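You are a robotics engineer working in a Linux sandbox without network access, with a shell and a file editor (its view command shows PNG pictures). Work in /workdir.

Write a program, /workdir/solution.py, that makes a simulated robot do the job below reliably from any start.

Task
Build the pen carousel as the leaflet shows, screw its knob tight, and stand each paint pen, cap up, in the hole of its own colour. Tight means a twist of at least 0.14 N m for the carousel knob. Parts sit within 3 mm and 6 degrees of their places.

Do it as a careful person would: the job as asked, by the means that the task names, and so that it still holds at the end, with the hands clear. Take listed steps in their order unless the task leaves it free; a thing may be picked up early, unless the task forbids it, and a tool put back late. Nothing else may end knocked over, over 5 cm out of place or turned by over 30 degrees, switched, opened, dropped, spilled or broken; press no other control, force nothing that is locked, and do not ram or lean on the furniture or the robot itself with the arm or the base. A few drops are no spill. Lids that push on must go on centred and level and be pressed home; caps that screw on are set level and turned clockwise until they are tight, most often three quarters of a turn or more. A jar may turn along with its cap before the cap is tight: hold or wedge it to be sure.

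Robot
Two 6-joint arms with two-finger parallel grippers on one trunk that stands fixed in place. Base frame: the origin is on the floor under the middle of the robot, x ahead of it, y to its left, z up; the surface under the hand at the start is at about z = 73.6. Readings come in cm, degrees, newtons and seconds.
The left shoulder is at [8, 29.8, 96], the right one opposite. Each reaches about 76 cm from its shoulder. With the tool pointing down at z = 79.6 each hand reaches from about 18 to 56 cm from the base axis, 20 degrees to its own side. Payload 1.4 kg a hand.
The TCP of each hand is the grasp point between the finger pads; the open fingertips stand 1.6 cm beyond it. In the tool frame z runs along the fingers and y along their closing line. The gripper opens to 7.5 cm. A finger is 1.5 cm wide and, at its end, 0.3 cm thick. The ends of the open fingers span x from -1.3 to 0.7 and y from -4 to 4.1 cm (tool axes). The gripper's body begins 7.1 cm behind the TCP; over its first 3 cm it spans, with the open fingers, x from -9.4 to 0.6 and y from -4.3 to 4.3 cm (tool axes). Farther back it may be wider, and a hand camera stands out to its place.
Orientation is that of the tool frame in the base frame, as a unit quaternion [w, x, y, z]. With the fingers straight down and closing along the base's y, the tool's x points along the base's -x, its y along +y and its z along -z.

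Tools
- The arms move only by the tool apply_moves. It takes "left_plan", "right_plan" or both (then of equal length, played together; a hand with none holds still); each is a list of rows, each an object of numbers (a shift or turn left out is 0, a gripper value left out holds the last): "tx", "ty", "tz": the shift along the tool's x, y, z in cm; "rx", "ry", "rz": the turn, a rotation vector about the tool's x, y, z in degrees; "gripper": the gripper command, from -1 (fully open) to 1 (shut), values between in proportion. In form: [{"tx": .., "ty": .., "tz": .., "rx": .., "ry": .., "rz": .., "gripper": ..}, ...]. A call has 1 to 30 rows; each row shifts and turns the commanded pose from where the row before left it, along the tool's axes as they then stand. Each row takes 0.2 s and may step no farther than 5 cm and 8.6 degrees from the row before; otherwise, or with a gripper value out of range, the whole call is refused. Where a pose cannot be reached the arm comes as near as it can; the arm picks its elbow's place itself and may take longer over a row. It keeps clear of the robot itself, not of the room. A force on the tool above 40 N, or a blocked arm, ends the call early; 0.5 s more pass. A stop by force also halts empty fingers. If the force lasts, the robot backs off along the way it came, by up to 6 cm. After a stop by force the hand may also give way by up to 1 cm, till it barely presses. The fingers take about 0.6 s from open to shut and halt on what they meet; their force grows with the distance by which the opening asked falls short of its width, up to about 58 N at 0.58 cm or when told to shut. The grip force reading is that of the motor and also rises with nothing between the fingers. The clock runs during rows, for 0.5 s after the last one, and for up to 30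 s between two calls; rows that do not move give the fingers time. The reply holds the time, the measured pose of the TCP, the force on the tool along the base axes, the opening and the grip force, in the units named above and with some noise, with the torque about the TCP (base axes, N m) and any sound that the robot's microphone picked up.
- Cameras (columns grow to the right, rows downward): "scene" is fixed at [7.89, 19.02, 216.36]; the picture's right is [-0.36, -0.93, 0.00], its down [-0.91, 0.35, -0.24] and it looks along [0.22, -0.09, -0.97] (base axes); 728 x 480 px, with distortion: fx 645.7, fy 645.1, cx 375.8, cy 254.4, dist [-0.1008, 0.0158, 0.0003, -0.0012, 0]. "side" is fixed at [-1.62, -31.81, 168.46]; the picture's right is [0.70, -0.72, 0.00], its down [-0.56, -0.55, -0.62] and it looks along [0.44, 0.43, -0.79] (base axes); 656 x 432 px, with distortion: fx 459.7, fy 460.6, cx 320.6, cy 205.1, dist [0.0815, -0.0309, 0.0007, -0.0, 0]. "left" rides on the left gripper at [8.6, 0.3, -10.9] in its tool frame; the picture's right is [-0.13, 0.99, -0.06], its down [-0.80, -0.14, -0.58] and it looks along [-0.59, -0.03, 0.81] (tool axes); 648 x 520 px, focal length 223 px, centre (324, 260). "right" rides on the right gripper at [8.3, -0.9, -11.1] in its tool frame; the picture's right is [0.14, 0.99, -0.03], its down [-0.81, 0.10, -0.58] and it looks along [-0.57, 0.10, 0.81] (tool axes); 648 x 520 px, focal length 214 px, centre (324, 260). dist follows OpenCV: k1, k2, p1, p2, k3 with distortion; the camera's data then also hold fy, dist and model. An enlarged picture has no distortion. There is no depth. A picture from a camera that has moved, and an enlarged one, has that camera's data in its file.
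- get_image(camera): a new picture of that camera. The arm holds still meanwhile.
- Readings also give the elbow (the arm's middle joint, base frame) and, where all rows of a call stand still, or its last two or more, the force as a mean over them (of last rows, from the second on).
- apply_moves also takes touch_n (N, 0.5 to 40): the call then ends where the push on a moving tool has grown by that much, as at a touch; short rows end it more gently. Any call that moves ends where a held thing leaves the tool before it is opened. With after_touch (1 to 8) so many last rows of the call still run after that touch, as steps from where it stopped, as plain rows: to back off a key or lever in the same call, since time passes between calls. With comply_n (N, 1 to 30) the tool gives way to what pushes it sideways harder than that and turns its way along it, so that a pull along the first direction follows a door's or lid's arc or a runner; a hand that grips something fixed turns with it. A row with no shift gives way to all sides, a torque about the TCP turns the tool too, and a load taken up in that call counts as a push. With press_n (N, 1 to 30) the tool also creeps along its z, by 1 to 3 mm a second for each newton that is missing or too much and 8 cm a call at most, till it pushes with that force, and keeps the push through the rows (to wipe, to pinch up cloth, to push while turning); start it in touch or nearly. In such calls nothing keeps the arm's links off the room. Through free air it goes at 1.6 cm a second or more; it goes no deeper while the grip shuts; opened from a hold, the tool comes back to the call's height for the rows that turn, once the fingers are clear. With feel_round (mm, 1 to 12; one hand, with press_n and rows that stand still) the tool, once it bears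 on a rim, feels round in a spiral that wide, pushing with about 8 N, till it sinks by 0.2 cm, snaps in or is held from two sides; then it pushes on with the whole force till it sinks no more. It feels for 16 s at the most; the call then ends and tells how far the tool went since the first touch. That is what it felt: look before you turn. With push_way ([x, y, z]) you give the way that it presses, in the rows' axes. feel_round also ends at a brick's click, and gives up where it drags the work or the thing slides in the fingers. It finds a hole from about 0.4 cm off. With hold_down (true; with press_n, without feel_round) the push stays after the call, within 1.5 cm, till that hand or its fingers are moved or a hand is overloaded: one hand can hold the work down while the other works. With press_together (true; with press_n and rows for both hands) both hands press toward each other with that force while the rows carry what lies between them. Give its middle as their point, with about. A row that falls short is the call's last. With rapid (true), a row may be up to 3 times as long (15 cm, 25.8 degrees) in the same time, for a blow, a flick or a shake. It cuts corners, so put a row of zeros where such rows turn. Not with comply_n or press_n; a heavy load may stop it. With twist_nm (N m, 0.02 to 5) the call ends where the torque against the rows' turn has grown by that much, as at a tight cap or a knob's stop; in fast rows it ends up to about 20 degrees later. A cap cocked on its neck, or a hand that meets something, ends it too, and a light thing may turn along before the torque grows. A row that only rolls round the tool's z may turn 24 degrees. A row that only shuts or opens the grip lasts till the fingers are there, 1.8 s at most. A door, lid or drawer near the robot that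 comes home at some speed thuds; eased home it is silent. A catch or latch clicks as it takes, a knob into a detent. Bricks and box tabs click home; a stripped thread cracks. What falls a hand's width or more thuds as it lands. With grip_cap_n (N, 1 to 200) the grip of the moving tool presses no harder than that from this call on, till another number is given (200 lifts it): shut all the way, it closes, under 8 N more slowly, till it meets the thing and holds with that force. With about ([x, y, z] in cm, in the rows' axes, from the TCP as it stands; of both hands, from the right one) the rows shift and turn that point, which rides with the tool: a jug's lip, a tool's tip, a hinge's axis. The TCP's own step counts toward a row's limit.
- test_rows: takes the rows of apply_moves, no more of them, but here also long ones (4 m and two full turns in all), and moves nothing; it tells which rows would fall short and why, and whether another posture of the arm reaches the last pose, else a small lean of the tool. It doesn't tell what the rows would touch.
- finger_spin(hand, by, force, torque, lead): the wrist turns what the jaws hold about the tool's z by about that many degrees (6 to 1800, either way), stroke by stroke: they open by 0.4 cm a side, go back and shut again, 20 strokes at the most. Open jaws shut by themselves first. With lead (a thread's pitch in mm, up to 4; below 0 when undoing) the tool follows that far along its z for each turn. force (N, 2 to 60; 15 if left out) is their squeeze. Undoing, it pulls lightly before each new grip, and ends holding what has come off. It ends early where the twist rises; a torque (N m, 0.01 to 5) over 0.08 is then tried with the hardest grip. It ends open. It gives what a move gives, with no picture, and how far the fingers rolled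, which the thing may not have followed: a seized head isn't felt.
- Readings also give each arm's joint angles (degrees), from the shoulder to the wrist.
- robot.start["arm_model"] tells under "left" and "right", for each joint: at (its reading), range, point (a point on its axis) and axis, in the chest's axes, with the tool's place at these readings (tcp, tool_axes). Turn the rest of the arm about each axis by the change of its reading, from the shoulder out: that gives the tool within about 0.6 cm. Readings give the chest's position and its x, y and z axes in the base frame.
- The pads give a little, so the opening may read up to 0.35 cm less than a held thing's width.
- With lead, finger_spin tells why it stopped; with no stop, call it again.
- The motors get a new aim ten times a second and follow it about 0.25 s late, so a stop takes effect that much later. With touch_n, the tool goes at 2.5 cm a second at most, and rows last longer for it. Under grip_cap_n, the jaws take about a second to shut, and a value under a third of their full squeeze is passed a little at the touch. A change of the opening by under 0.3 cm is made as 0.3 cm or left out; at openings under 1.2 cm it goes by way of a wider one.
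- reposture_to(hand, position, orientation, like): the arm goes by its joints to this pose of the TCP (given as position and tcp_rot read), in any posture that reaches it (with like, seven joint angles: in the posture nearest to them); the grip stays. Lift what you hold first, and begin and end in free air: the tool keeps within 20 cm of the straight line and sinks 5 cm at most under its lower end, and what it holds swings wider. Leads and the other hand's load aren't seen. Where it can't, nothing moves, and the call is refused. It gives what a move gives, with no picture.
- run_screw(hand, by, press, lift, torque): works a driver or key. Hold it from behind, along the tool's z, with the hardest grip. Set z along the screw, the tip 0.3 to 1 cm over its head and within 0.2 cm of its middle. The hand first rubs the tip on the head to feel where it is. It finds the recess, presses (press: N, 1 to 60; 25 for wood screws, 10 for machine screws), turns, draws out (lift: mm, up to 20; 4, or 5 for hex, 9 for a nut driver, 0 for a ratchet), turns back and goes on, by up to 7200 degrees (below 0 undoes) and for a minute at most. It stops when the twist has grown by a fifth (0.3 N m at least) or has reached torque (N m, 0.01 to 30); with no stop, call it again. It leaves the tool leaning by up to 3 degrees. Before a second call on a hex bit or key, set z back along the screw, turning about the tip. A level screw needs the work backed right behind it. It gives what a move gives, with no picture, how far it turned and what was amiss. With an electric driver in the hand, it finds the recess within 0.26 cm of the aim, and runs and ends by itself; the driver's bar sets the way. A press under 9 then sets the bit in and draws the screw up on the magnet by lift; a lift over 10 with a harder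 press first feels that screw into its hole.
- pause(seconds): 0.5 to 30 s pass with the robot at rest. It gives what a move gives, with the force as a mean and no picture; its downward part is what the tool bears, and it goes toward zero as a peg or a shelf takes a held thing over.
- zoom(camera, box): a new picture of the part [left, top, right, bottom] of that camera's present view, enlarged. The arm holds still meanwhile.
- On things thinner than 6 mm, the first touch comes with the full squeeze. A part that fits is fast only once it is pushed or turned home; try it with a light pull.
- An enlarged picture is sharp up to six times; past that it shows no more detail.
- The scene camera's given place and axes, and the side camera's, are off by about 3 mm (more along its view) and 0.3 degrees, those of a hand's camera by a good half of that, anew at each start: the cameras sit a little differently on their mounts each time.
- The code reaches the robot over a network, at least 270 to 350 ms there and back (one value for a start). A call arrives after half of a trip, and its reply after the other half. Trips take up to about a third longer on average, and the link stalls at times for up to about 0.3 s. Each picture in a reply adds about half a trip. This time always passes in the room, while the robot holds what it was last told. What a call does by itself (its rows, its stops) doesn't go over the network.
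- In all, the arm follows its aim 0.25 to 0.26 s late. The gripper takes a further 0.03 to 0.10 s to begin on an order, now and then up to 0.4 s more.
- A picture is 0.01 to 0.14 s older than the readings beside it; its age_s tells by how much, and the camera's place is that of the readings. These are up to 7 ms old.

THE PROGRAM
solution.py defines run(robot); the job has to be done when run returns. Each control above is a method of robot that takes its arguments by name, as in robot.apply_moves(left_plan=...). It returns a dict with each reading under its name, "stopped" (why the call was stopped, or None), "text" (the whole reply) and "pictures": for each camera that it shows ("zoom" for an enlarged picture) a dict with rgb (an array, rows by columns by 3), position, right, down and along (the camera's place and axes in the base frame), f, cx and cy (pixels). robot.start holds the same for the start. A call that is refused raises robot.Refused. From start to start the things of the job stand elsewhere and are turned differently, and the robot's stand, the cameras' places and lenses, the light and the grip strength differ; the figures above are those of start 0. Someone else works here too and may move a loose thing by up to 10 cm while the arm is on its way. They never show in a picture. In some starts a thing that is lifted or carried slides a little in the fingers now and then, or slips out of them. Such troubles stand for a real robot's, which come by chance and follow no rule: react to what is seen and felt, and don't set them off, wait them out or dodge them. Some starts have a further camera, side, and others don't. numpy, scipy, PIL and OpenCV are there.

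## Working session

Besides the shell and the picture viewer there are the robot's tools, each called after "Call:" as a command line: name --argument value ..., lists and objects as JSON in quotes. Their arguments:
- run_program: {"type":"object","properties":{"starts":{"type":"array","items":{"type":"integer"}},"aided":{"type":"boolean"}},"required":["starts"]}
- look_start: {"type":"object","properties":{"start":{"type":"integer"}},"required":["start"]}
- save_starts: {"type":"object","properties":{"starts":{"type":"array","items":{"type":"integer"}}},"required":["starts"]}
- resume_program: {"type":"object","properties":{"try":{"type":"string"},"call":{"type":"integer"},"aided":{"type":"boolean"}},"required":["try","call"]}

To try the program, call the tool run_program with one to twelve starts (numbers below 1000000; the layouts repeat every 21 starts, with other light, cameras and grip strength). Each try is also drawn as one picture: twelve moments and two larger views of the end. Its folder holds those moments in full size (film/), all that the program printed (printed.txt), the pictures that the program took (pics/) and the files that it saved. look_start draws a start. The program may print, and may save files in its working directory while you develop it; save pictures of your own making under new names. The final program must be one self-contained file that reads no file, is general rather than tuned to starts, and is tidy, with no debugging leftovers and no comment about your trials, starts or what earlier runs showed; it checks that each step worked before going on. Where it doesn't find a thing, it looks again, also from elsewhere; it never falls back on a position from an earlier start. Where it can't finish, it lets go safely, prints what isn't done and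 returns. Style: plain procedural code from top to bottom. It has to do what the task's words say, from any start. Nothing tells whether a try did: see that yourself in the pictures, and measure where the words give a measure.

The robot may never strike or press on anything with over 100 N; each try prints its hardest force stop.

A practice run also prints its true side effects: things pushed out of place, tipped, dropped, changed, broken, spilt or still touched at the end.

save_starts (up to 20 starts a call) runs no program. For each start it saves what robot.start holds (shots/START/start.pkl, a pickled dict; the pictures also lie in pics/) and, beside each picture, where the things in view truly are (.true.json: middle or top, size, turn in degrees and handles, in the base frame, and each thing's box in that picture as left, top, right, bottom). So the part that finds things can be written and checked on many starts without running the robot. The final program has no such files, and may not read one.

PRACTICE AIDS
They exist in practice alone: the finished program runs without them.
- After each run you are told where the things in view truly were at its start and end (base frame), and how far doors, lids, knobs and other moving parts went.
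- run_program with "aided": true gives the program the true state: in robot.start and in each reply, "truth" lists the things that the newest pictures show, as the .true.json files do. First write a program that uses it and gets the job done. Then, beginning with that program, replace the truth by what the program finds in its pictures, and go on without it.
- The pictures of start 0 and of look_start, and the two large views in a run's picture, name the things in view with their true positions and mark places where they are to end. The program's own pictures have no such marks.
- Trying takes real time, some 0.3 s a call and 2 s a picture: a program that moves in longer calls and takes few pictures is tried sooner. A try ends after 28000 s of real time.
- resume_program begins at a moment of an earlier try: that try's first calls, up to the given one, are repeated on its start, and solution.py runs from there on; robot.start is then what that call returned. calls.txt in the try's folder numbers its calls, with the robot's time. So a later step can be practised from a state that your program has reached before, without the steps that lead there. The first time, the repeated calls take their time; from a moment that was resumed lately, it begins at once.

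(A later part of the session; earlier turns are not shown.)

```bash
cd /workdir && cat src/50_shapes.py src/55_parts.py
```

```text
# ---------------------------------------------------------------- fitting turned shapes to the edges in pictures

def make_shape(tubes, rims, marks=()):
    """A turned shape: tubes (bore, radius, bottom, top), visible rims (radius, z) and circles (x, y, z, radius)."""
    points, tangents = [], []
    for *middle, radius in [(0, 0, z, radius) for radius, z in rims] + list(marks):
        angles = np.linspace(0, 360, int(np.clip(36 * radius, 20, 120)), endpoint=False)
        points.append(middle + radius * heading(angles))
        tangents.append(heading(angles + 90))
    tubes = np.array(tubes, float)
    return SimpleNamespace(tubes=tubes, points=np.vstack(points), tangents=np.vstack(tangents),
                           radius=tubes[:, 1].max(), height=tubes[:, 3].max())


def behind_shape(shape, eye, points):
    """Which points the shape hides from the eye, all in the shape's own axes."""
    bore, radius, bottom, top = (shape.tubes + [0.06, -0.06, 0.06, -0.06]).T[..., None]
    way = eye - points + 1e-9
    enter, leave = np.sort(np.clip([(z - points[:, 2]) / way[:, 2] for z in (bottom, top)], 0, 1), 0)
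    nearest = np.clip(-(points * way)[:, :2].sum(1) / norm(way[:, :2]) ** 2, enter, leave)
    off_axis = norm(points[:, :2] + np.array([nearest, enter, leave])[..., None] * way[:, :2])
    return ((leave > enter) & (off_axis[0] < radius) & (off_axis.max(0) > bore)).any(0)


def outline(shape, placed, view, screens=()):
    """The shape's edge points that a view can see, in the shape's axes, and their normals in the picture."""
    eye = apply(np.linalg.inv(placed), view.pose[:3, 3])
    points, tangents = [shape.points], [shape.tangents]
    for _, radius, bottom, top in shape.tubes:
        graze = np.degrees(np.arccos(min(1, radius / norm(eye[:2]))))
        for side in (-graze, graze) if graze > 20 else ():
            points.append(radius * heading(bearing_of(eye) + side) + np.arange(bottom + 0.12, top - 0.08, 0.18)[:, None] * UP)
            tangents.append(0 * points[-1] + UP)
    points, tangents = np.vstack(points), np.vstack(tangents)
    seen = ~behind_shape(shape, eye, points) & in_picture(view, project(view, apply(placed, points)))
    points, tangents = points[seen], tangents[seen]
    world = apply(placed, points)
    seen = ~behind_hands(view.hands, view.pose[:3, 3], world)
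    for other, its_place in screens:
        back = np.linalg.inv(its_place)
        seen &= ~behind_shape(other, apply(back, view.pose[:3, 3]), apply(back, world))
    along = unit(project(view, apply(placed, points + 0.01 * tangents)) - project(view, world))
    return points[seen], along[seen, ::-1] * [1, -1]


def sized(pose, scale):
    return pose * [scale, scale, scale, 1]


def slopes(rgb, blur):
    """The slopes of the three colours along the columns and along the rows, with dark tones spread out."""
    image = cv2.GaussianBlur(np.sqrt(np.float32(rgb) + 8) * 20, (0, 0), blur)
    return [cv2.Sobel(image, cv2.CV_32F, *order, scale=1 / 8) for order in ((1, 0), (0, 1))]


def edge_field(view, zoom):
    """The direction of the edges in the view at a reduced size, as the cosine and sine of twice their angle."""
    across, down = slopes(cv2.resize(view.rgb, None, fx=zoom, fy=zoom, interpolation=cv2.INTER_AREA), 0.8)
    power = (across ** 2 + down ** 2).sum(2)
    power += 12 + 0.5 * cv2.dilate(power, np.ones((3, 3)))
    return 1.5 * np.dstack([(across ** 2 - down ** 2).sum(2), 2 * (across * down).sum(2)]) / power[..., None]


def search_shape(shape, pose, scale, views, spread, screens=()):
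    """Tries poses within twice the spread of a guess; gives the one that best follows the edges, and its score."""
    middle = apply(pose, UP * scale * shape.height / 2)
    outlines = [outline(shape, sized(pose, scale), view, screens) for view in views]
    best, span = np.zeros((1, 6)), 2 * np.array(spread[:6])
    for count, grain in ((1500, 0.22), (500, 0.12), (300, 0.07)):
        tries = RANDOM.choice(best, count) + span * RANDOM.uniform(-1, 1, (count, 6))
        moves = shift(middle + tries[:, :3]) @ turn("x", tries[:, 3]) @ turn("y", tries[:, 4]) @ turn("z", tries[:, 5]) @ shift(-middle)
        placed, scores = np.float32(moves @ sized(pose, scale)), np.zeros(count)
        for view, (points, normals) in zip(views, outlines):
            if len(points) < 8:
                continue
            some = np.s_[::len(points) // 160 + 1]
            zoom = min(1, 1 / (grain * pixels_per_cm(view, middle)))
            lens = np.c_[zoom * view.f * np.eye(3)[:, :2], np.r_[zoom * (view.centre + 0.5) - 0.5, 1]] @ inv(view.pose)[:3]
            spots = np.float32(np.c_[points, np.ones(len(points))][some]) @ (np.float32(lens) @ placed).transpose(0, 2, 1)
            nx, ny = normals[some].T
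            agreement = sample(edge_field(view, zoom), spots[..., :2] / spots[..., 2:]).reshape(count, -1)
            scores += agreement @ np.float32(np.c_[nx ** 2 - ny ** 2, 2 * nx * ny]).ravel() / max(len(nx), 30) / len(views)
        best, span = tries[np.argsort(-scores)[:12]], span / 4
    return moves[scores.argmax()] @ pose, scores.max()


def nearest_edges(gradient, pixels, normals, reach):
    """How far along each normal the best edge lies, in pixels, and how sure it is (0 to 1)."""
    steps = np.linspace(-1.3, 1.3, 2 * int(np.clip(1.5 * reach, 5, 20)) + 1) * reach
    across, down = (sample(g, pixels[:, None] + steps[:, None] * normals[:, None]) for g in gradient)
    nx, ny = normals.T[..., None, None]
    strength = norm(across * nx + down * ny)
    before, here, after = strength[:, :-2], strength[:, 1:-1], strength[:, 2:]
    straight = here > 2.2 * norm(down * nx - across * ny)[:, 1:-1]
    sure = np.where((here > before) & (here >= after) & straight, here ** 2 / (here ** 2 + 9), 0)
    best = np.arange(len(pixels)), (sure * here ** 0.3 * np.exp(-(steps[1:-1] / reach) ** 2)).argmax(1)
    peak = (after - before)[best] / (2 * np.maximum((2 * here - before - after)[best], 1e-3))
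    return steps[1:-1][best[1]] + np.clip(peak, -1, 1) * (steps[1] - steps[0]), sure[best]


def fit_shape(shape, pose, scale, views, spread, reach=0.2, screens=()):
    """Pulls a shape onto the edges within reach (cm) of it.

    spread tells how far it may shift and turn along the base's axes and by which share it may grow. Each view
    may be a little off by itself. The result holds pose, scale and, for each view, the share of edges found.
    """
    gradients = [slopes(view.rgb, 1.0) for view in views]
    middle = apply(pose, UP * scale * shape.height / 2)
    density = [pixels_per_cm(view, middle) for view in views]
    prior = (np.r_[spread, np.repeat(0.04 * np.array(density), 2)] + 1e-5) ** -2.0

    def placed(x):
        return about(middle, to_pose(x)) @ sized(pose, scale * (1 + x[6]))

    x = np.zeros(len(prior))
    for step, window in enumerate(np.r_[reach, np.geomspace(reach, 0.035, 8), 0.035]):
        if step % 4 == 0:
            outlines = [outline(shape, placed(x), view, screens) for view in views]
        trials = np.array([placed(x[:7] + nudged) for nudged in 1e-4 * np.eye(8, 7, -1)])
        system, pull, found = np.diag(prior), -prior * x, np.zeros(len(views))
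        for i, (view, (points, normals)) in enumerate(zip(views, outlines)):
            if len(points) < 8:
                continue
            pixels = project(view, points @ trials[:, :3, :3].transpose(0, 2, 1) + trials[:, None, :3, 3])
            width = max(window * density[i], 1.6)
            miss, sure = nearest_edges(gradients[i], pixels[0] + x[7 + 2 * i:9 + 2 * i], normals, width)
            sure *= np.maximum(1 - (miss / (1.3 * width)) ** 2, 0) ** 2
            rates = np.zeros((len(points), len(x)))
            rates[:, :7] = 1e4 * ((pixels[1:] - pixels[0]) * normals).sum(2).T
            rates[:, 7 + 2 * i:9 + 2 * i] = normals
            system += rates.T * sure @ rates / width ** 2
            pull += rates.T * sure @ miss / width ** 2
            found[i] = sure.sum() / max(len(points), 30)
        x += np.linalg.solve(system, pull)
    return SimpleNamespace(pose=about(middle, to_pose(x)) @ pose, scale=scale * (1 + x[6]), found=found,
                           doubt=np.sqrt(np.diag(np.linalg.inv(system))[:7]), offsets=x[7:].reshape(-1, 2))


def locate(shape, guesses, scale, views, spread, screens=()):
    """Searches round each guessed pose and fits the shape at the best find."""
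    pose, score = max((search_shape(shape, guess, scale, views, spread, screens) for guess in guesses), key=lambda found: found[1])
    fit = fit_shape(shape, pose, scale, views, spread, 0.15, screens)
    fit.score = score
    return fit


# ---------------------------------------------------------------- the parts, at their nominal size

COLOURS = ["red", "orange", "yellow", "green", "teal", "blue", "purple", "pink", "brown", "black", "grey", "white"]
PENS = [colour + " pen" for colour in COLOURS]
HOLES = 5.78 * heading(-30.0 * np.arange(12)) + 1.4 * UP
RACK_HOLES = np.array([(x, y, 0.35) for x in (-5, 0, 5) for y in (-2.5, 2.5)])
BORE, SPINDLE_TOP, PEN_SEAT, RACK_TOP, MAT_THICKNESS = 0.55, 15.4, 3.2, 3.0, 1.15

# The leaflet's order, and how high above the mat each part comes to rest.
SEATS = {"thrust bearing": 1.6, "pen tray": 2.6, "short spacer": 4.8, "colour wheel": 6.4, "long spacer": 9.2,
         "nib dish": 11.8, "brass collar": 13.4, "knob": 14.4}


def ring_shape(radius, height, *rims):
    rounded = [(radius - 0.02, 0.025), (radius - 0.02, height - 0.02), (BORE + 0.1, 0), (BORE + 0.1, height)]
    return make_shape([(BORE, radius - 0.005, 0, height)], rounded + list(rims))


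SHAPES = {
    "base": make_shape([(0, 5.47, 0.2, 0.8), (0, 0.5, 1.6, 14.3), (0, 0.29, 14.3, SPINDLE_TOP)],
                       [(5.47, 0.2), (5.47, 0.8), (0.2, SPINDLE_TOP)]),
    "thrust bearing": ring_shape(1.51, 1.0, (1.51, 0.68), (1.51, 0.35)),
    "pen tray": make_shape([(BORE, 7.22, 0, 0.6), (6.82, 7.22, 0.6, 1.0), (BORE, 1.4, 0.6, 2.2)],
                           [(7.14, 0.1), (7.14, 1.0), (6.82, 1.0), (6.82, 0.6), (1.4, 0.6), (1.38, 2.17), (0.53, 2.1)]),
    "short spacer": ring_shape(1.0, 1.6),
    "colour wheel": make_shape([(BORE, 7.3, 0, 1.4), (BORE, 1.4, 1.4, 2.8)],
                               [(7.3, 0), (7.3, 1.33), (2.4, 1.4), (1.4, 1.4), (1.38, 2.77), (0.53, 2.68)],
                               [(*hole, radius) for hole in HOLES for radius in (0.85, 1.27)]),
    "long spacer": ring_shape(1.0, 2.6),
    "nib dish": make_shape([(BORE, 1.0, 0, 1.6), (2.42, 2.7, 0.8, 1.6)],
                           [(2.7, 0.8), (2.7, 1.6), (2.42, 1.6), (1.0, 1.6), (BORE + 0.1, 1.6)]),
    "brass collar": ring_shape(0.9, 1.0),
    "knob": make_shape([(0, 1.0, 0, 0.6), (0, 1.48, 0.6, 1.9), (0, 1.2, 1.9, 2.2)], [(0.98, 0), (1.45, 0.6), (1.46, 1.9), (1.2, 2.2)]),
    **dict.fromkeys(PENS, make_shape([(0, 0.6, 0, 13.5)], [(0.58, 0), (0.6, 9.5), (0.6, 12.3), (0.56, 13.5)])),
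}

# The colours of the parts against the grey mat, as logarithms: brightness, red over blue, green over both.
TINTS = {"thrust bearing": (0.2, 0, -0.05), "pen tray": (0.15, 0.45, 0.05), "short spacer": (-0.85, 0, -0.05),
         "colour wheel": (0.15, 0.45, 0.05), "long spacer": (-0.85, 0, -0.05), "nib dish": (0.2, 0.05, -0.05),
         "brass collar": (-0.35, 1.0, 0.25), "knob": (-0.85, 0, -0.05)}
PEN_TINTS = np.zeros((12, 3))
```

```bash
cd /workdir && cat src/60_find.py
```

```text
# ---------------------------------------------------------------- finding things

def middle_of(job, name, pose):
    return apply(pose, UP * job.scale * SHAPES[name].height / 2)


def size_of(job, name):
    return job.scale * np.hypot(SHAPES[name].radius, SHAPES[name].height / 2)


def off_mat(job, points):
    """How far points lie outside the mat's outline; negative within it."""
    local = apply(inv(job.base), points)[..., :2]
    return (np.concatenate([local, -local], -1) - job.mat_edges).max(-1)


def mat_grid(job, step, margin):
    return apply(job.base, grid(*(np.arange(-job.mat_edges[k + 2] - margin, job.mat_edges[k] + margin, step) for k in (0, 1))))


def from_above(views):
    return [view for view in views if view.camera == "scene"]


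def balance(job, views):
    """Notes the mat's colour in each view, as the grey that other colours are judged against."""
    for view in views:
        pixels = project(view, mat_grid(job, 2, -1))
        pixels = pixels[in_picture(view, pixels)]
        view.ground = np.median(sample(view.rgb, pixels) if len(pixels) > 40 else view.rgb[::8, ::8].reshape(-1, 3), 0) + 1


def tints(view, points):
    """The colours at points of a balanced view (see TINTS); NaN outside the picture."""
    pixels = project(view, points)
    found = np.log(sample(view.rgb, pixels) / view.ground + 0.1) @ [[1 / 3, 1, -0.5], [1 / 3, 0, 1], [1 / 3, -1, -0.5]]
    return np.where(in_picture(view, pixels)[..., None], found, np.nan)


def off_colour(name, views, points):
    """How far, from 0 to 1, the colours at points are from a part's own."""
    misses = norm((np.array([tints(view, points) for view in views]) - TINTS[name]) * [0.8, 1, 1])
    return np.clip(np.nan_to_num(misses, nan=0.6) - 0.3, 0, 1).mean()


def peaks(score, count, apart):
    """The highest values of an image and their pixels."""
    score, found = score.copy(), []
    for _ in range(count):
        _, value, _, pixel = cv2.minMaxLoc(score)
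        found.append((value, np.array(pixel)))
        cv2.circle(score, pixel, int(apart), -9, -1)
    return found


def round_spots(view, radii, z, count):
    """The best circles of each radius that a view shows at height z, as (score, radius, middle)."""
    zoom = min(1, 2.5 / min(radii))
    near = np.zeros(PLAN_SIZE[::-1], np.uint8)
    cv2.circle(near, to_plan(view.pose[:3, 3]).astype(int).tolist(), int(1.5 * (view.pose[2, 3] - z) / PLAN_STEP), 1, -1)
    plan = plan_view(view, view.rgb, z)
    x, y, w, h = cv2.boundingRect(near * plan[..., 1])
    if min(w, h) < 40:
        return []
    field, spots = edge_field(SimpleNamespace(rgb=plan[y:y + h, x:x + w]), zoom), []
    for radius in radii:
        size = radius * zoom / PLAN_STEP
        down, across = np.mgrid[-int(size) - 3:int(size) + 4, -int(size) - 3:int(size) + 4]
        ring = np.exp(-2 * (np.hypot(across, down) - size) ** 2 + 2j * np.arctan2(down, across))
        votes = (cv2.filter2D(field[..., 0], -1, ring.real) + cv2.filter2D(field[..., 1], -1, ring.imag)) / np.float32(np.abs(ring).sum())
        spots += [(score, radius, from_plan((pixel + 0.5) / zoom - 0.5 + [x, y], z)) for score, pixel in peaks(votes, count, size)]
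    return spots


def find_base(job, views):
    """Finds the carousel's base roughly, as the best dark disc of its size."""
    spots = []
    for view in views:
        for score, radius, middle in round_spots(view, SHAPES["base"].radius * np.arange(0.88, 1.13, 0.03), job.mat_z + 0.8, 2):
            rings = middle + radius * np.multiply.outer([0.7, 1.2], heading(np.arange(0, 360, 10)))
            inside, outside = np.median(sample(view.rgb[..., 0], project(view, rings)), 1)
            spots.append((score * (inside < 0.9 * outside), radius, middle))
    score, radius, middle = max(spots, key=lambda spot: spot[0], default=(0, 0, 0))
    if score > 0.55:
        job.scale, job.base = radius / SHAPES["base"].radius, shift(middle - 0.8 * UP)
    return score > 0.55


def mat_edge(job, views, angle, about_at, half_length):
    """Where the grey mat gives way to the wooden table along a heading from the base, and how sharply."""
    distances = about_at + np.arange(-4, 4, 0.1)
    points = apply(job.base @ turn("z", angle), grid(distances, half_length * np.linspace(-1, 1, 60)))
    total, count = 0, 1e-3
    for view in views:
        pixels = project(view, points)
        warmth, seen = np.log(sample(view.rgb, pixels) + 10.0) @ [1, 0, -1], in_picture(view, pixels)
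        total += ((warmth[:, 4:] - warmth[:, :-4]) * (seen[:, 4:] & seen[:, :-4])).sum(0)
        count += (seen[:, 4:] & seen[:, :-4]).sum(0)
    return (total / count).max(), distances[2 + (total / count).argmax()]


def find_mat(job, views):
    """Turns the base's frame square with the mat, and measures how far the mat reaches behind, left, ahead and right."""
    job.base = job.base @ turn("z", max(np.arange(-45, 45, 0.3), key=lambda angle: mat_edge(job, views, angle + 180, 19.5, 35)))
    sides = ((0, 13.5, 35), (90, 40.5, 15), (180, 19.5, 35), (270, 40.5, 15))
    job.mat_edges = np.array([mat_edge(job, views, *side)[1] for side in sides])


def measure_base(job, views):
    """Measures the base's pose and, on it, the size of all the parts."""
    near = nearest_views(views, apply(job.base, 6 * UP), 9, 8)
    fits = [locate(SHAPES["base"], [job.base], job.scale * share, near, [0.6, 0.6, 0.8, 0.3, 0.3, 0, 0.02])
            for share in np.arange(0.92, 1.04, 0.016)]
    fit = max(fits, key=lambda fit: fit.found.mean())
    fit = fit_shape(SHAPES["base"], fit.pose, fit.scale, near, [0.3, 0.3, 0.3, 1, 1, 0, 0.02])
    job.base, job.scale, job.mat_z = fit.pose, fit.scale, fit.pose[2, 3]
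    return fit.found.mean()


def resting_poses(job, name, view, spot, tipped):
    """The ways that a part seen at a spot may rest there, on the mat or beside it."""
    radius, height = job.scale * SHAPES[name].radius, job.scale * SHAPES[name].height
    beyond = off_mat(job, spot)
    floor = apply(job.base, apply(inv(job.base), spot) * [1, 1, 0])[2]
    floors = [floor] * bool(beyond < 0.7) + [floor - MAT_THICKNESS] * bool(beyond > 0)
    rests = [(z, 0, way) for z in floors for way in ((0, 10, 20) if name == "colour wheel" else (0,))]
    if tipped:
        two_sided = name in ("knob", "nib dish")
        rests = [(z, 90, way) for z in floors for way in range(0, 360 if two_sided else 180, 30)]
        rests += [(z, 180, 0) for z in floors if two_sided]
        rests += [(floor - MAT_THICKNESS, 25, way) for way in range(0, 360, 45) if abs(beyond) < radius]
    poses = []
    for z, tilt, way in rests:
        rise = height / 2 * abs(np.cos(np.radians(tilt))) + radius * np.sin(np.radians(tilt))
        middle = at_height(view, spot, z + 1.4 * rise) - 0.4 * rise * UP
        poses.append(shift(middle) @ turn("z", way) @ turn("y", tilt) @ shift(-height / 2 * UP))
    return poses


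def likely_spots(job, name, views):
    """Round spots of a part's size and colour that no known thing accounts for, each with the view that shows it."""
    radius, spots = job.scale * SHAPES[name].radius, []
    for view in views:
        for score, _, middle in round_spots(view, [radius], job.mat_z + 1.2, 12):
            rim = middle + (radius - 0.25) * heading(np.arange(0, 360, 10))
            if off_mat(job, middle) < 14:
                spots.append((score - 0.6 * off_colour(name, [view], rim), middle, view))
    taken = [(middle_of(job, other, pose), size_of(job, other)) for other, pose in job.poses.items() if other in SEATS]
    taken += [(job.base[:3, 3], 3)] + [(apply(rack, hole), 2) for rack in job.racks for hole in job.scale * RACK_HOLES]
    chosen = []
    for score, middle, view in sorted(spots, key=lambda spot: -spot[0]):
        if score > 0.2 and len(chosen) < 5 and all(norm((middle - place)[:2]) > room for place, room in taken):
            chosen.append((middle, view))
            taken.append((middle, 1.2 * radius))
    return chosen


def weigh_poses(job, name, guesses, views, spread):
    """Fits a part round the most promising guesses; gives (merit, name, pose) for each."""
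    shape, weighed = SHAPES[name], []
    searched = sorted((search_shape(shape, guess, job.scale, views, spread) for guess in guesses), key=lambda found: -found[1])
    for pose, score in searched[:3]:
        fit = fit_shape(shape, pose, job.scale, views, spread, 0.15)
        skin = shape.points - 0.2 * unit(shape.points - shape.height / 2 * UP)
        merit = (score + 2 * fit.found.mean()) / 3 - 0.6 * off_colour(name, views, apply(sized(fit.pose, job.scale), skin))
        weighed.append((merit, name, fit.pose))
    return weighed


def find_parts(job, names, overviews, views):
    """Looks for parts in the overviews, tells them apart by shape and colour in all views, and notes their poses."""
    finds = []
    for tipped in (False, True):
        for name in names:
            if name in job.poses or tipped and size_of(job, name) > 5:
                continue
            spread = [0.45, 0.45, 0.2, 5, 5, 8, 0] if tipped else [0.4, 0.4, 0.1, 0.3, 0.3, 3 * (name == "colour wheel"), 0]
            for spot, view in likely_spots(job, name, overviews)[:3 if tipped else 5]:
                near = nearest_views(views, spot, size_of(job, name), 6)
                finds += weigh_poses(job, name, resting_poses(job, name, view, spot, tipped), near, spread) if near else []
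        for merit, name, pose in sorted(finds, key=lambda find: -find[0]):
            free = all(norm(middle_of(job, name, pose) - middle_of(job, *other)) > 1.6 for other in job.poses.items())
            if name not in job.poses and free and merit > (0.25 if tipped else 0.6):
                job.poses[name] = pose
    return finds


def upright_pen_votes(job, views, feet):
    """How well the views show both flanks of a standing pen above each of the points."""
    total, count = np.zeros(feet.shape[:2], np.float32), np.full(feet.shape[:2], 2, np.float32)
    for view in views:
        field, way = edge_field(view, 1), feet - view.pose[:3, 3]
        flank, flanks = 0.6 * job.scale * unit(np.cross(way, UP)), []
        for side in (flank, -flank):
            low, high = (project(view, feet + side + z * job.scale * UP) for z in (6, 13.3))
            ax, ay = np.moveaxis(unit(high - low), -1, 0)
            edges = np.mean([sample(field, pixels) for pixels in np.linspace(np.float32(low), np.float32(high), 6)], 0)
            flanks.append(edges[..., 0] * (ay ** 2 - ax ** 2) - edges[..., 1] * 2 * ax * ay)
        weight = in_picture(view, low) * in_picture(view, high) * np.clip(norm(high - low) / 30 - 0.5, 0, 1.5)
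        total += weight * np.minimum(*flanks)
        count += weight
    return total / count


def find_pens(job, views):
    """Finds the two racks by their rows of pens, and tells the pens apart by their colours."""
    feet = mat_grid(job, 0.2, 3)
    votes = upright_pen_votes(job, views, feet)
    votes = cv2.GaussianBlur(votes, (0, 0), 0.7) - cv2.GaussianBlur(votes, (0, 0), 6)
    racks = []
    for angle in np.arange(0, 180, 1.5):
        steps = apply(turn("z", angle), job.scale * RACK_HOLES / 0.2)
        each = np.array([cv2.warpAffine(votes, np.c_[np.eye(2), step[:2]], votes.shape[::-1]) for step in steps])
        racks += [(value, feet[y, x], angle) for value, (x, y) in peaks(each.mean(0) + 0.5 * each.min(0), 2, 80)]
    racks.sort(key=lambda rack: -rack[0])
    ALL = racks
    racks = [racks[0], next(rack for rack in racks if norm(rack[1] - racks[0][1]) > 15)]
    job.racks = [shift(middle - job.base[:3, 3]) @ job.base @ turn("z", angle) for _, middle, angle in racks]
    poses = np.vstack([rack @ shift(job.scale * RACK_HOLES) for rack in job.racks])
    painted = poses[:, None, :3, 3] + job.scale * np.outer([7, 8.5, 12.9, 13.2], UP)
    seen = np.nanmedian([tints(view, painted) for view in views], (0, 2))
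    return [r[0] for r in racks]+[next(q[0] for q in ALL if norm(q[1]-r[1])<15 and (norm(q[1]-r[1])>1.5 or abs(wrap(2*(q[2]-r[2])))>24)) for r in racks], poses, seen, votes
```

```bash
cd /workdir && cat dev/common.py dev/aid.py tools/mk.sh
```

```text
# ---- dev helpers
import pickle, time, faulthandler, resource, os
np.set_printoptions(precision=2, suppress=True, linewidth=200)
try: resource.setrlimit(resource.RLIMIT_CPU, (900, 920))
except ValueError: pass
_fh = open('hang.txt', 'w')
def watchdog(seconds): faulthandler.dump_traceback_later(seconds, exit=True, file=_fh)
watchdog(1500)
DEV = SimpleNamespace(calls=0, views=0, truth={}, t0=time.time())
def log(*a):
    with open('log.txt', 'a') as f: print(f'[{DEV.calls} v{DEV.views - 1}]', *[round(float(x), 2) if isinstance(x, (float, np.floating)) else x for x in a], file=f)
class Proxy:
    def __init__(s, robot): s.r = robot; s.start = robot.start; s.Refused = robot.Refused
    def __getattr__(s, name):
        def call(**kw):
            r = getattr(s.r, name)(**kw); DEV.calls += 1
            for t in r.get('truth') or []: DEV.truth[t['name']] = t
            if 'left_position' in r:
                with open('moves.txt', 'a') as f:
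                    for h in SIDE:
                        if h + '_plan' in kw or kw.get('hand') == h:
                            print(DEV.calls, h[0], len(kw.get(h + '_plan', [])), {k: v for k, v in kw.items() if 'plan' not in k} or '', r[h + '_position'], 'F', r.get(h + '_mean force', r[h + '_force']), 'M', r[h + '_wrist_torque'], 'gap', r[h + '_finger_gap'], r[h + '_gripper_force'], r['stopped'] or '',
                                  {k: v for k, v in r.items() if not k.startswith(('left', 'right', 'chest')) and k not in ('t', 'text', 'pictures', 'stopped', 'truth')} or '', file=f)
            return r
        return call
_take_view = take_view
def take_view(job, camera, box=None):
    view = _take_view(job, camera, box)
    d = dict(vars(view)); d['rgb'] = cv2.imencode('.png', view.rgb[..., ::-1], [cv2.IMWRITE_PNG_COMPRESSION, 1])[1]; d['tag'] = DEV.calls; d['truth'] = dict(DEV.truth)
    with open('views.pkl', 'ab') as f: pickle.dump(d, f)
    view.index = DEV.views; DEV.views += 1
    return view
def checkpoint(job, name):
    pickle.dump(({k: v for k, v in vars(job).items() if k != 'robot'}, DEV.calls), open(f'cp_{name}.pkl', 'wb')); log('checkpoint', name, 'cpu', time.process_time(), 'wall', time.time() - DEV.t0)
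def restore(robot, run, name):
    d, DEV.calls = pickle.load(open(f'/workdir/runs/{run}/cp_{name}.pkl', 'rb'))
    return SimpleNamespace(robot=Proxy(robot), **d)
def tr(n):
    t = DEV.truth.get(n); return t and (t['centre'], t['tilt'], t['yaw'], t['foot_top_z'])
def pull_in(h, p, yaw, lean, room):
    for d in sorted(range(-12, 30), key=abs):
        q = p - d * heading(azim(h, p))
        if joint_room(h, tool_pose(q, azim(h, q) + yaw, lean)) >= room: return q
    raise RuntimeError('no pose')
def dev_job(robot):
    job = SimpleNamespace(robot=Proxy(robot), joints={}, play={h: 0.0 for h in SIDE}, scale=1.0, mat_z=75.3, lenses=robot.start['pictures'])
    job.errors = {"left": np.zeros(28), "right": np.zeros(28)}
    job.command = {h: read_pose(robot.start, h) for h in SIDE}
    job.mount = {h: inv(job.command[h]) @ camera_pose(robot.start["pictures"][h]) for h in SIDE}
    job.mount["scene"] = camera_pose(robot.start["pictures"]["scene"]); job.true_mount = dict(job.mount)
    take_readings(job, robot.start)
    return job
def dev_park(h):
    az = 85 * SIDE[h]
    return tool_pose(shoulder(h) + 27 * heading(az) + [0, 0, 6], az, 15)
def dev_go(job, **T):
    return send(job, {h: joint_path(h, job.command[h], reading_for(job, h, T[h])) for h in T})
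DEV_VIEWS=[(-20,30,98,10,0),(-8,32,102,35,30),(-3,24,97,40,-25),(-16,18,101,20,-40),(-4,14,98,25,10),(-22,10,97,5,25),
       (-12,6,103,45,-10),(-3,2,97,35,35),(-15,-2,97,20,0),(-6,0,100,45,-30),(-20,16,96,35,45),(-12,26,97,15,-15)]
def azim(h, p): return bearing_of(np.asarray(p) - shoulder(h))
def dev_calibrate(job):
    dev_go(job, left=dev_park('left'), right=dev_park('right'))
    take_view(job, 'scene'); T = dict(DEV.truth); C = {n: np.array(t['centre']) for n, t in T.items()}
    H, W = job.lenses['scene']['rgb'].shape[:2]
    U = full_pixels(job, 'scene', np.array([[x, y, 75.] for x in range(20, 73, 4) for y in range(-52, 77, 4)]))
    V = []
    for i in range(3):
        for j in range(3):
            b = [max(0, i*W/3-4), max(0, j*H/3-3), min(W, (i+1)*W/3+4), min(H, (j+1)*H/3+3)]
            if ((U > b[:2]) & (U < b[2:])).all(1).any(): V.append(take_view(job, 'scene', b))
    mid = (C['pen tray'] + C['colour wheel']) / 2
    u = C['pen tray'] - C['colour wheel']; u[2] = 0; u *= np.sign(u[1]) / norm(u); v = np.array([u[1], -u[0], 0])
    for h in SIDE:
        for k, (dv, du, z, lean, yaw) in enumerate(DEV_VIEWS):
            p = mid + (dv-2)*v + du*SIDE[h]*u; p[2] = z
            p = pull_in(h, p, yaw*SIDE[h], lean, 4)
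            dev_go(job, **{h: tool_pose(p, azim(h, p) + yaw*SIDE[h], lean)}); V.append(take_view(job, h))
        dev_go(job, **{h: dev_park(h)})
    log('miss', calibrate(job, V))
    job.T, job.mid, job.u, job.v = T, mid, u, v
    return V
def in_tool(view, tool):
    w = SimpleNamespace(**vars(view)); w.pose = inv(tool) @ view.pose; w.hands = [(inv(tool) @ t, g) for t, g in view.hands]; return w
def dev_pick(job, h, n, pose, lean, tip_z, width, force=20):
    sh = SHAPES[n]; c = apply(pose, UP*sh.height/2); az = azim(h, c)
    def grasp(pose): return tool_pose(apply(pose, UP*tip_z), az, lean) @ shift([-0.6, 0, -1.45])
    def G(pose): return shift(-0.75*heading(az)) @ grasp(pose)
    dev_go(job, **{h: shift([0,0,97-G(pose)[2,3]]) @ G(pose)})
    glide(job, h, shift([0,0,9]) @ G(pose), 3); a = look_at(job, h, c, sh.radius+1.5+6*(n=='pen'))
    glide(job, h, shift([0,0,3.5]) @ G(pose), 2, opening=min(7.5, width+1.6)); b = look_at(job, h, c, sh.radius+1.5+6*(n=='pen'))
    f = locate(sh, [pose], 1., [a, b], [.4,.4,.25,1,1,5*(n=='colour wheel'),0]); log(n, 'at', to_six(f.pose), f.found, f.score, tr(n))
    glide(job, h, shift([0,0,0.3]) @ G(f.pose), 1); settle(job, h, G(f.pose), 0.06)
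    grip = inv(tool_now(job, h)) @ f.pose
    set_fingers(job, h, 0, grip_cap_n=force); log('gap', gap(job, h))
    nudge(job, h, [0,0,96-tool_now(job,h)[2,3]], 2)
    return grip
def dev_held(job, h, n, grip):
    sh = SHAPES[n]; v = look_at(job, h, apply(tool_now(job,h) @ grip, UP*sh.height/2), max(sh.radius, sh.height/2)+1)
    f = locate(sh, [grip], 1., [in_tool(v, tool_now(job,h))], [.1,.1,.1,1.5,3,1.5,0]); log('held', to_six(inv(grip)@f.pose), f.found, f.score, f.doubt, 'grip', f.pose[:3,3], tr(n))
    return f.pose
def dev_place_pose(h, grip, point):
    upright = swing(grip[:3,2], -UP)            # tool axes turned so that the part's axis is -z
    P = turn('z', azim(h, point)) @ TOOL_DOWN @ upright
    return shift(point - apply(P, grip[:3,3])) @ P
#!/bin/sh
cd /workdir; cat src/[0-8]*.py dev/common.py "$@" > solution.py; python3 -m py_compile solution.py
```

```bash
cd /workdir && cat dev/e6.py dev/e7.py dev/e8.py dev/e9.py; cat tools/off.py tools/t8.py tools/t5.py tools/sv.py
```

```text
def run(robot):
    job = dev_job(robot); V = dev_calibrate(job)
    p = np.array([46.5,10.6,74.7]); vs = [v for v in V if in_picture(v, project(v, p), 30) and pixels_per_cm(v, p) > 6]
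    f = locate(SHAPES['base'], [shift(p)], 1., vs, [.3,.3,.3,.5,.5,0,0]); job.base = f.pose; log('base', to_six(f.pose), f.found)
    del V, vs
    q = p + [-14,-22,14]; dev_go(job, right=tool_pose(q+[0,0,10], azim('right', q)+20, 35)); dev_go(job, right=tool_pose(q, azim('right', q)+20, 35))
    checkpoint(job, 'cal'); h = 'left'; z = 0.6
    for n, tip, w in (('thrust bearing',.15,3),('pen tray',.85,2.8),('short spacer',.3,2),('colour wheel',1.6,2.8),('long spacer',1.1,2),('nib dish',.5,5.4),('brass collar',.15,1.8)):
        pose = shift(np.r_[job.T[n]['centre'][:2], 74.65]) @ turn('z', -56*(n=='colour wheel'))
        grip = dev_pick(job, h, n, pose, 35, tip, w)
        if n == 'colour wheel': pass
        top = apply(job.base, UP*15.25)
        dev_go(job, left=dev_place_pose(h, grip, top + 3*UP)); grip = dev_held(job, h, n, grip)
        P = dev_place_pose(h, grip, top + 0.4*UP); glide(job, h, P); settle(job, h, P, 0.04, grip[:3,3])
        look_at(job, h, top, 3); look_at(job, 'right', top, 4)
        for k in range(5):
            P = dev_place_pose(h, grip, top - 0.45*(k+1)*UP); miss = P[:3,3] - tool_now(job,h)[:3,3]
            ok = nudge(job, h, miss*[.7,.7,1], 0.25, touch_n=6); log('down', k, ok, apply(tool_now(job,h), grip[:3,3]) - top, job.reply['left_force'])
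            if not ok: break
        look_at(job, 'right', top, 4); log(tr(n))
        low = max(z + 0.15, 15.25 - 8.3 - tip)
        ok = nudge(job, h, apply(job.base, UP*low) - apply(tool_now(job,h), grip[:3,3]), 0.5, touch_n=8); log('lowered', ok, apply(tool_now(job,h), grip[:3,3]) - apply(job.base, UP*z), job.reply['left_force'])
        look_at(job, 'right', top-7*UP, 9)
        set_fingers(job, h, min(7.5, w+1.5)); nudge(job, h, [0,0,96-tool_now(job,h)[2,3]], 2)
        v = look_at(job, 'right', top-7*UP, 9); log('placed', tr(n)); z += SHAPES[n].height
        checkpoint(job, n.split()[-1]+n[0])
def test(job,h,P):
    r = job.robot.test_rows(**{h+'_plan':[dict(zip(("tx", "ty", "tz", "rx", "ry", "rz"), to_six(inv(job.command[h]) @ P).tolist()))]})
    return r
def run(robot):
    job = restore(robot, '011_start0', 'spacerl'); h='left'; z=11.7
    for n, tip, w, lean, xy in (('nib dish',.5,5.4,15,[29.8,27.8]),('brass collar',.35,1.8,46,None),('knob',.7,3,30,[29.3,-18.4])):
        if n=='knob': P0=tool_now(job,'right'); nudge(job,'right',12*UP,3); dev_go(job,right=dev_park('right'))
        for attempt in range(2):
            take_view(job,'scene')
            grip = dev_pick(job, h, n, shift(np.r_[xy or tr(n)[0][:2], 74.6]), lean if attempt or xy else 25, tip, w)
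            if gap(job,h)>1: break
        top = apply(job.base, UP*15.25)
        dev_go(job, left=dev_place_pose(h, grip, top + 3*UP)); grip = dev_held(job, h, n, grip)
        if n=='knob': dev_go(job,right=shift(12*UP)@P0); glide(job,'right',P0,3)
        P = dev_place_pose(h, grip, top + 0.4*UP); glide(job, h, P); settle(job, h, P, 0.06, grip[:3,3])
        look_at(job, h, top, 3); look_at(job, 'right', top, 4)
        if n == 'knob': break
        ok = nudge(job, h, apply(job.base, UP*(z+.1)) - apply(tool_now(job,h), grip[:3,3]), 0.3, touch_n=6); log('lowered', ok, apply(tool_now(job,h), grip[:3,3]) - apply(job.base, UP*z), job.reply['left_force'])
        look_at(job, 'right', top, 4)
        set_fingers(job, h, min(7.5, w+1.0)); nudge(job, h, [0,0,7], 2)
        v = look_at(job, 'right', top, 4); log('placed', tr(n)); z += SHAPES[n].height
    job.grip = grip; checkpoint(job, 'knob')
    for k in range(8):
        nudge(job, h, -0.15*UP); send(job,{h:[job.command[h]]*3}); log('down', apply(tool_now(job,h), grip[:3,3]) - top, job.reply['left_mean force'])
        if job.reply['left_mean force'][2] > 5: break
    look_at(job, h, top, 3); look_at(job, 'right', top, 3); checkpoint(job, 'on')
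    def arc(by, **kw):
        c = job.command[h]; T = true_pose(h, job.errors[h], arm_joints(h, c), job.play[h])
        return send(job, {h: [reading_for(job, h, about(apply(T, grip[:3,3]), turn('z', a)) @ T) for a in np.linspace(0, by, int(abs(by)/6)+1)[1:]]}, **kw)
    for stroke in range(8):
        for k in range(2 if stroke == 0 else 4):
            ok = arc(-30); r=job.reply; log('turn', stroke, k, ok, apply(tool_now(job,h), grip[:3,3]) - top, r['left_force'], r['left_wrist_torque'])
        look_at(job, 'right', top, 3)
        set_fingers(job, h, 4.2); arc(120); set_fingers(job, h, 0)
    checkpoint(job, 'turned')
def run(robot):
    watchdog(2700)
    job = restore(robot, '013_start0', 'turned'); h='left'; top = apply(job.base, UP*15.25)
    set_fingers(job, h, 4.4)
    def pose(yaw, z): return shift(-0.35*heading(yaw)) @ tool_pose(apply(job.base, UP*z), yaw, 25) @ shift([-0.6, 0, -1.45])
    az = azim(h, top); z = 15.75
    def arc(a, b, z0, z1, step, **kw):
        n = int(abs(a-b)/step)+2
        return send(job, {h: [reading_for(job, h, pose(az+y, zz)) for y, zz in zip(np.linspace(a, b, n)[1:], np.linspace(z0, z1, n)[1:])]}, **kw)
    def yaw(): return wrap(bearing_of(tool_now(job,h)[:3,1]) - 90 - az)
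    def twist():
        M=[]
        for k in range(3): take_readings(job, job.robot.pause(seconds=0.5)); M.append(job.reply['left_wrist_torque'][2])
        return np.array(M)
    glide(job, h, pose(az+75, z))
    for stroke in range(24):
        t=time.time(); send(job, {h:[job.command[h]]}, 0, grip_cap_n=20)
        ok = arc(75, -75, z, z-.042, 8, twist_nm=0.2); z -= .042; r = job.reply
        log('stroke', stroke, ok, yaw(), r['left_force'], r['left_wrist_torque'], gap(job,h), r['left_gripper_force'], time.time()-t)
        if stroke % 4 == 0 or not ok: look_at(job, 'right', top, 3)
        if not ok or r['left_wrist_torque'][2] > .15:
            M = twist(); log('twist', M)
            if stroke > 8 and (M.mean() > .1 or yaw() > 55): break
        send(job, {h:[job.command[h]]}, 4.4); arc(yaw(), 75, z, z, 20, rapid=True)
    send(job, {h:[job.command[h]]}, 4.4); arc(yaw(), 30, z, z, 8); log('free', twist()); send(job, {h:[job.command[h]]}, 0); log('shut', twist())
    for k in range(14):
        arc(30-3*k, 27-3*k, z, z, 2); M = twist(); log('tighten', k, yaw(), M, job.reply['left_force'])
        if M.mean() > .33: break
    look_at(job, h, top, 3); set_fingers(job, h, 4.4); nudge(job, h, 7*UP, 3); checkpoint(job, 'tight')
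    for c in ('red','yellow','orange'):
        n = c+' paint pen'; k = COLOURS.index(c)
        P = shift(np.r_[np.array(job.T[n]['centre'][:2])+[-.2,.25], 74.7])
        sh = SHAPES['pen']; azp = azim(h, P[:3,3])
        def G(pose): return shift(-0.3*heading(azp)) @ tool_pose(apply(pose, UP*11.3), azp, 45) @ shift([-0.6, 0, -1.45])
        dev_go(job, left=shift(11*UP)@G(P)); a = look_at(job, h, apply(P, 9*UP), 6)
        glide(job, h, shift(4*UP)@G(P), 2, opening=2.8); b = look_at(job, h, apply(P, 9*UP), 6)
        f = locate(sh, [P], 1., [a, b], [.3,.3,.2,1,1,0,0]); log(n, to_six(f.pose), f.found)
        glide(job, h, G(f.pose), 1); settle(job, h, G(f.pose), .08); grip = inv(tool_now(job,h)) @ f.pose
        set_fingers(job, h, 0, grip_cap_n=20); log('gap', gap(job,h)); ok = nudge(job, h, 4*UP, .7); log('out', ok, job.reply['left_force']); nudge(job, h, 11*UP, 3)
        hole = apply(job.base @ shift(6.3*UP) @ turn('z', -41), HOLES[k])
        dev_go(job, left=dev_place_pose(h, grip, hole + 10.5*UP))
        v = look_at(job, h, apply(tool_now(job,h)@grip, 6*UP), 8)
        f = locate(sh, [grip], 1., [in_tool(v, tool_now(job,h))], [.1,.1,.1,1,1.5,1,0]); log('held', to_six(inv(grip)@f.pose), f.found, tr(n)); grip = f.pose
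        w = look_at(job, h, apply(job.base, 7.7*UP), 8)
        f = locate(SHAPES['colour wheel'], [job.base @ shift(6.3*UP) @ turn('z', tr('colour wheel')[2]+90)], 1., [w], [.15,.15,.1,.5,.5,3,0]); log('wheel', to_six(inv(job.base)@f.pose), f.found, tr('colour wheel'))
        hole = apply(f.pose, HOLES[k]); Q = dev_place_pose(h, grip, hole + .6*UP); glide(job, h, Q, 2); settle(job, h, Q, .06, grip[:3,3])
        look_at(job, h, hole, 3); look_at(job, 'right', hole, 3); log(tr(n))
        for d in (1.5, 3.5):
            ok = nudge(job, h, -d*UP, .3, touch_n=4); log('in', ok, apply(tool_now(job,h), grip[:3,3]) - hole, job.reply['left_force'])
        look_at(job, 'right', hole+3*UP, 9); set_fingers(job, h, 2.0); nudge(job, h, 5*UP, 2); look_at(job, 'right', hole+3*UP, 9); log('stands', tr(n), tr('colour wheel'), tr('pen tray'))
        checkpoint(job, c)
def run(robot):
    job = dev_job(robot); rng = np.random.default_rng(int(robot.start['left_position'][0]*100)); out = []
    for k in range(6000):
        if len(out) >= 350 or time.time() - DEV.t0 > 500: break
        h = 'left' if k % 3 else 'right'
        p = np.array([rng.uniform(10, 26), SIDE[h]*rng.uniform(-15, 55), rng.uniform(75, 108)])
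        P = tool_pose(p, azim(h, p + [10,0,0]) + rng.uniform(-100, 100), rng.uniform(-20, 70))
        way = unit(np.array([1, rng.uniform(-.3,.3), rng.choice([0, 0, 1.5])]))
        path = [shift(way*d) @ P for d in np.arange(24, -1, -1.2)]
        ok = joint_room(h, np.array(path)) > 1
        if not ok[:8].all(): continue
        path = path[:np.argmin(ok)] if not ok.all() else path
        pre = joint_path(h, job.command[h], path[0]); pre = list(pre[np.linspace(0, len(pre)-1, 7).astype(int)])[:-1]
        full = pre + path; rows = []; c = job.command[h]
        for q in full: rows.append(dict(zip(("tx", "ty", "tz", "rx", "ry", "rz"), to_six(inv(c) @ q).tolist()))); c = q
        try: r = robot.test_rows(**{h+'_plan': rows})
        except robot.Refused as e: r = {'text': 'refused '+str(e)}
        out.append((h, np.array(full), {k: v for k, v in r.items() if k != 'pictures'}))
    pickle.dump(out, open('body.pkl', 'wb'))
import sys,glob,time,pickle; sys.path.insert(0,'/workdir/tools')
import numpy as np
from lg import load,mont
np.set_printoptions(precision=2, suppress=True, linewidth=200)
for _f in sorted(glob.glob('/workdir/src/[0-8]*.py')): exec(compile(open(_f).read(),_f,'exec'))
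from scipy.spatial.transform import Rotation
def rpose(h,r):
    q=r[h+'_tcp_rot'];P=shift(r[h+'_position']);P[:3,:3]=Rotation.from_quat(list(q[1:])+[q[0]]).as_matrix();return P
def survey_data(i,calibrated=True):
    L=load(f'S{i}');job=SimpleNamespace(mount={'scene':camera_pose(L[0]['pic'])},z=75.,scale=1.)
    for h in SIDE:
        M=[inv(rpose(h,e['read']))@camera_pose(e['pic']) for e in L if e['cam']==h and e['tag']=='cal']
        job.mount[h]=M[0]@to_pose(np.mean([to_six(inv(M[0])@m) for m in M],0))
    V=[];last={'left':75,'right':-75};play={}
    for e in L[1:]:
        c=e['pic'];v=SimpleNamespace(camera=e['cam'],rgb=c['rgb'],pose=camera_pose(c),f=c['f'],centre=np.array([c['cx'],c['cy']])-.5,tag=e['tag'],hands=[])
        if v.camera in SIDE:
            h=v.camera;v.joints=arm_joints(h,v.pose@inv(job.mount[h]))
            if e['tag']=='cal': play[h]=np.sign(v.joints[0]-last[h]);last[h]=v.joints[0]
            v.play=play[h]
        V.append(v)
    T={t['name']:t for t in L[0]['truth']}
    if calibrated:
        u=pickle.load(open(f'/workdir/runs/S{i}/cal.pkl','rb'))
        for v,p in zip(V,view_poses(job,V,u)):
            v.pose=p
            if v.camera in SIDE: v.hands=[(p@inv(job.mount[v.camera]),7.5)]
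        job.errors=dict(zip(SIDE,u[:-6].reshape(2,-1)))
    return job,V,T
def views_of(run):
    V=[]
    with open(f'/workdir/runs/{run}/views.pkl','rb') as f:
        try:
            for _ in range(100000):
                d=pickle.load(f);d['rgb']=cv2.imdecode(d['rgb'],1)[...,::-1].copy();V.append(SimpleNamespace(**d))
        except EOFError: pass
    return V
def B(v): return v.rgb[...,::-1].copy()
def rectify(v,P,a,b,ra,rb,k=40,off=(0,0,0),gamma=0.6):
    A,Bb=np.meshgrid(np.arange(ra[0],ra[1],1/k),np.arange(rb[0],rb[1],1/k))
    pts=np.zeros(A.shape+(3,))+off;pts[...,a]=A;pts[...,b]=Bb
    im=np.uint8(255*(sample(B(v),project(v,apply(P,pts)))/255.)**gamma)
    for x in range(ra[0],ra[1]):
        cv2.putText(im,str(x),(int((x-ra[0])*k),10),0,.4,(0,0,255),1)
        for y in range(rb[0],rb[1]): cv2.circle(im,(int((x-ra[0])*k),int((y-rb[0])*k)),3 if x==y==0 else 1,(0,0,255),-1)
    for y in range(rb[0],rb[1]): cv2.putText(im,str(y),(0,int((y-rb[0])*k)+4),0,.4,(0,0,255),1)
    return im
def draw(v,shape,pose,scale=1.,im=None,off=0,col=(0,0,255),screens=()):
    im=B(v) if im is None else im
    p,n=outline(shape,sized(pose,scale),v,screens)
    for u in project(v,apply(sized(pose,scale),p))+off: cv2.circle(im,(int(u[0]*16),int(u[1]*16)),18,col,-1,cv2.LINE_AA,4)
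    return im
def tri(obs):
    A=np.zeros((3,3));b=np.zeros(3)
    for v,u in obs:
        w=rays(v,u);M=np.eye(3)-np.outer(w,w);A+=M;b+=M@v.pose[:3,3]
    p=np.linalg.solve(A,b);return p,np.array([norm(project(v,p)-u) for v,u in obs])
def in_tool(view, tool):
    w = SimpleNamespace(**vars(view)); w.pose = inv(tool) @ view.pose; w.hands = [(inv(tool) @ t, g) for t, g in view.hands]; return w
from off import *
from t1 import whole
O=pickle.load(open('pens.pkl','rb'));J={}
for i in (map(int,sys.argv[1:]) if sys.argv[1:] else O):
    job,P,c,T=O[i];_,V,T=survey_data(i);V=[v for v in V if v.tag in('tile','cal')];V.append(altered(whole(i)[0],pose=V[0].pose));balance(job,V);t=time.time()
    F=find_parts(job,list(SEATS),from_above(V),V);d=middle_of(job,'pen tray',job.poses['pen tray'])-T['pen tray']['centre'];print(i%21,round(time.time()-t,1),end=': ')
    for n in SEATS:
        if n not in job.poses: print(n,'MISSING',[round(f[0],2) for f in F if f[1]==n],end=' ');continue
        m=[f[0] for f in F if f[2] is job.poses[n]][0];o=max([f[0] for f in F if f[1]==n and norm(f[2][:3,3]-job.poses[n][:3,3])>3],default=0)
        e=norm(middle_of(job,n,job.poses[n])-d-T[n]['centre']) if n in T else 0;tl=angle_between(job.poses[n][:3,2],UP)
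        print(f"{n[:4]} {m:.2f}/{o:.2f}"+(f" ERR{e:.1f}" if e>.45 else '')+(f" tilt{tl:.0f}({T.get(n,{}).get('tilt')})" if tl>3 or T.get(n,{}).get('tilt',0)>3 else ''),end=' | ')
    print();J[i]=job
if not sys.argv[1:]: pickle.dump(J,open('jobs.pkl','wb'))
from off import *
from t1 import whole
import warnings
def prep(i):
    v,T=whole(i);job,V,T=survey_data(i);V=[v for v in V if v.tag in('tile','cal') or (v.tag=='base' and v.camera!='scene')]
    job.mat_z=75.2;job.mat_edges=np.array([16.4,40.8,16.4,40.8]);job.poses={};job.racks=[]
    t=time.time();a=find_base(job,[v]);find_mat(job,[v]);a=to_six(job.base)[5].round(1);b=np.array(measure_base(job,V));find_mat(job,from_above(V))
    print(i,a,to_six(job.base)[5].round(1),b,job.mat_edges,round(job.scale/(T['pen tray']['size'][0]/14.4),3),round(time.time()-t,1),end=' ')
    return job,V,T
if __name__=='__main__':
  O={};ims=[]
  for i in range(21,41):
    job,V,T=prep(i);t=time.time()
    s,P,c,votes=find_pens(job,[v for v in V if v.tag!='base']);E=[]
    for n in PENS:
        if (t_:=T.get(n.replace(' pen',' paint pen'))):
            d=P[:,:2,3]-t_['centre'][:2];k=norm(d).argmin();E.append(d[k])
    print(np.array(s),np.mean(E,0),np.std(E,0),round(time.time()-t,1));O[i]=(job,P,c,T);ims.append(np.dstack([np.uint8(np.clip(votes*400,0,255)).T[::-1,::-1]]*3))
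  pickle.dump(O,open('pens.pkl','wb'));mont(ims,'../v/a.png',4,1)
from off import *
V=views_of(sys.argv[1]);I=[]
for a in sys.argv[4:]:
    I+=list(range(int(a.split('-')[0]),int(a.split('-')[-1])+1))
ims=[]
for i in I:
    im=B(V[i]);im=np.ascontiguousarray(im[::-1,::-1]) if V[i].camera in SIDE else im
    cv2.putText(im,f'{i} {V[i].camera[0]}',(5,40),0,1.3,(0,0,255),3);ims.append(cv2.resize(im,(648,520)))
mont(ims,'../v/a.png',int(sys.argv[2]),float(sys.argv[3]))
```

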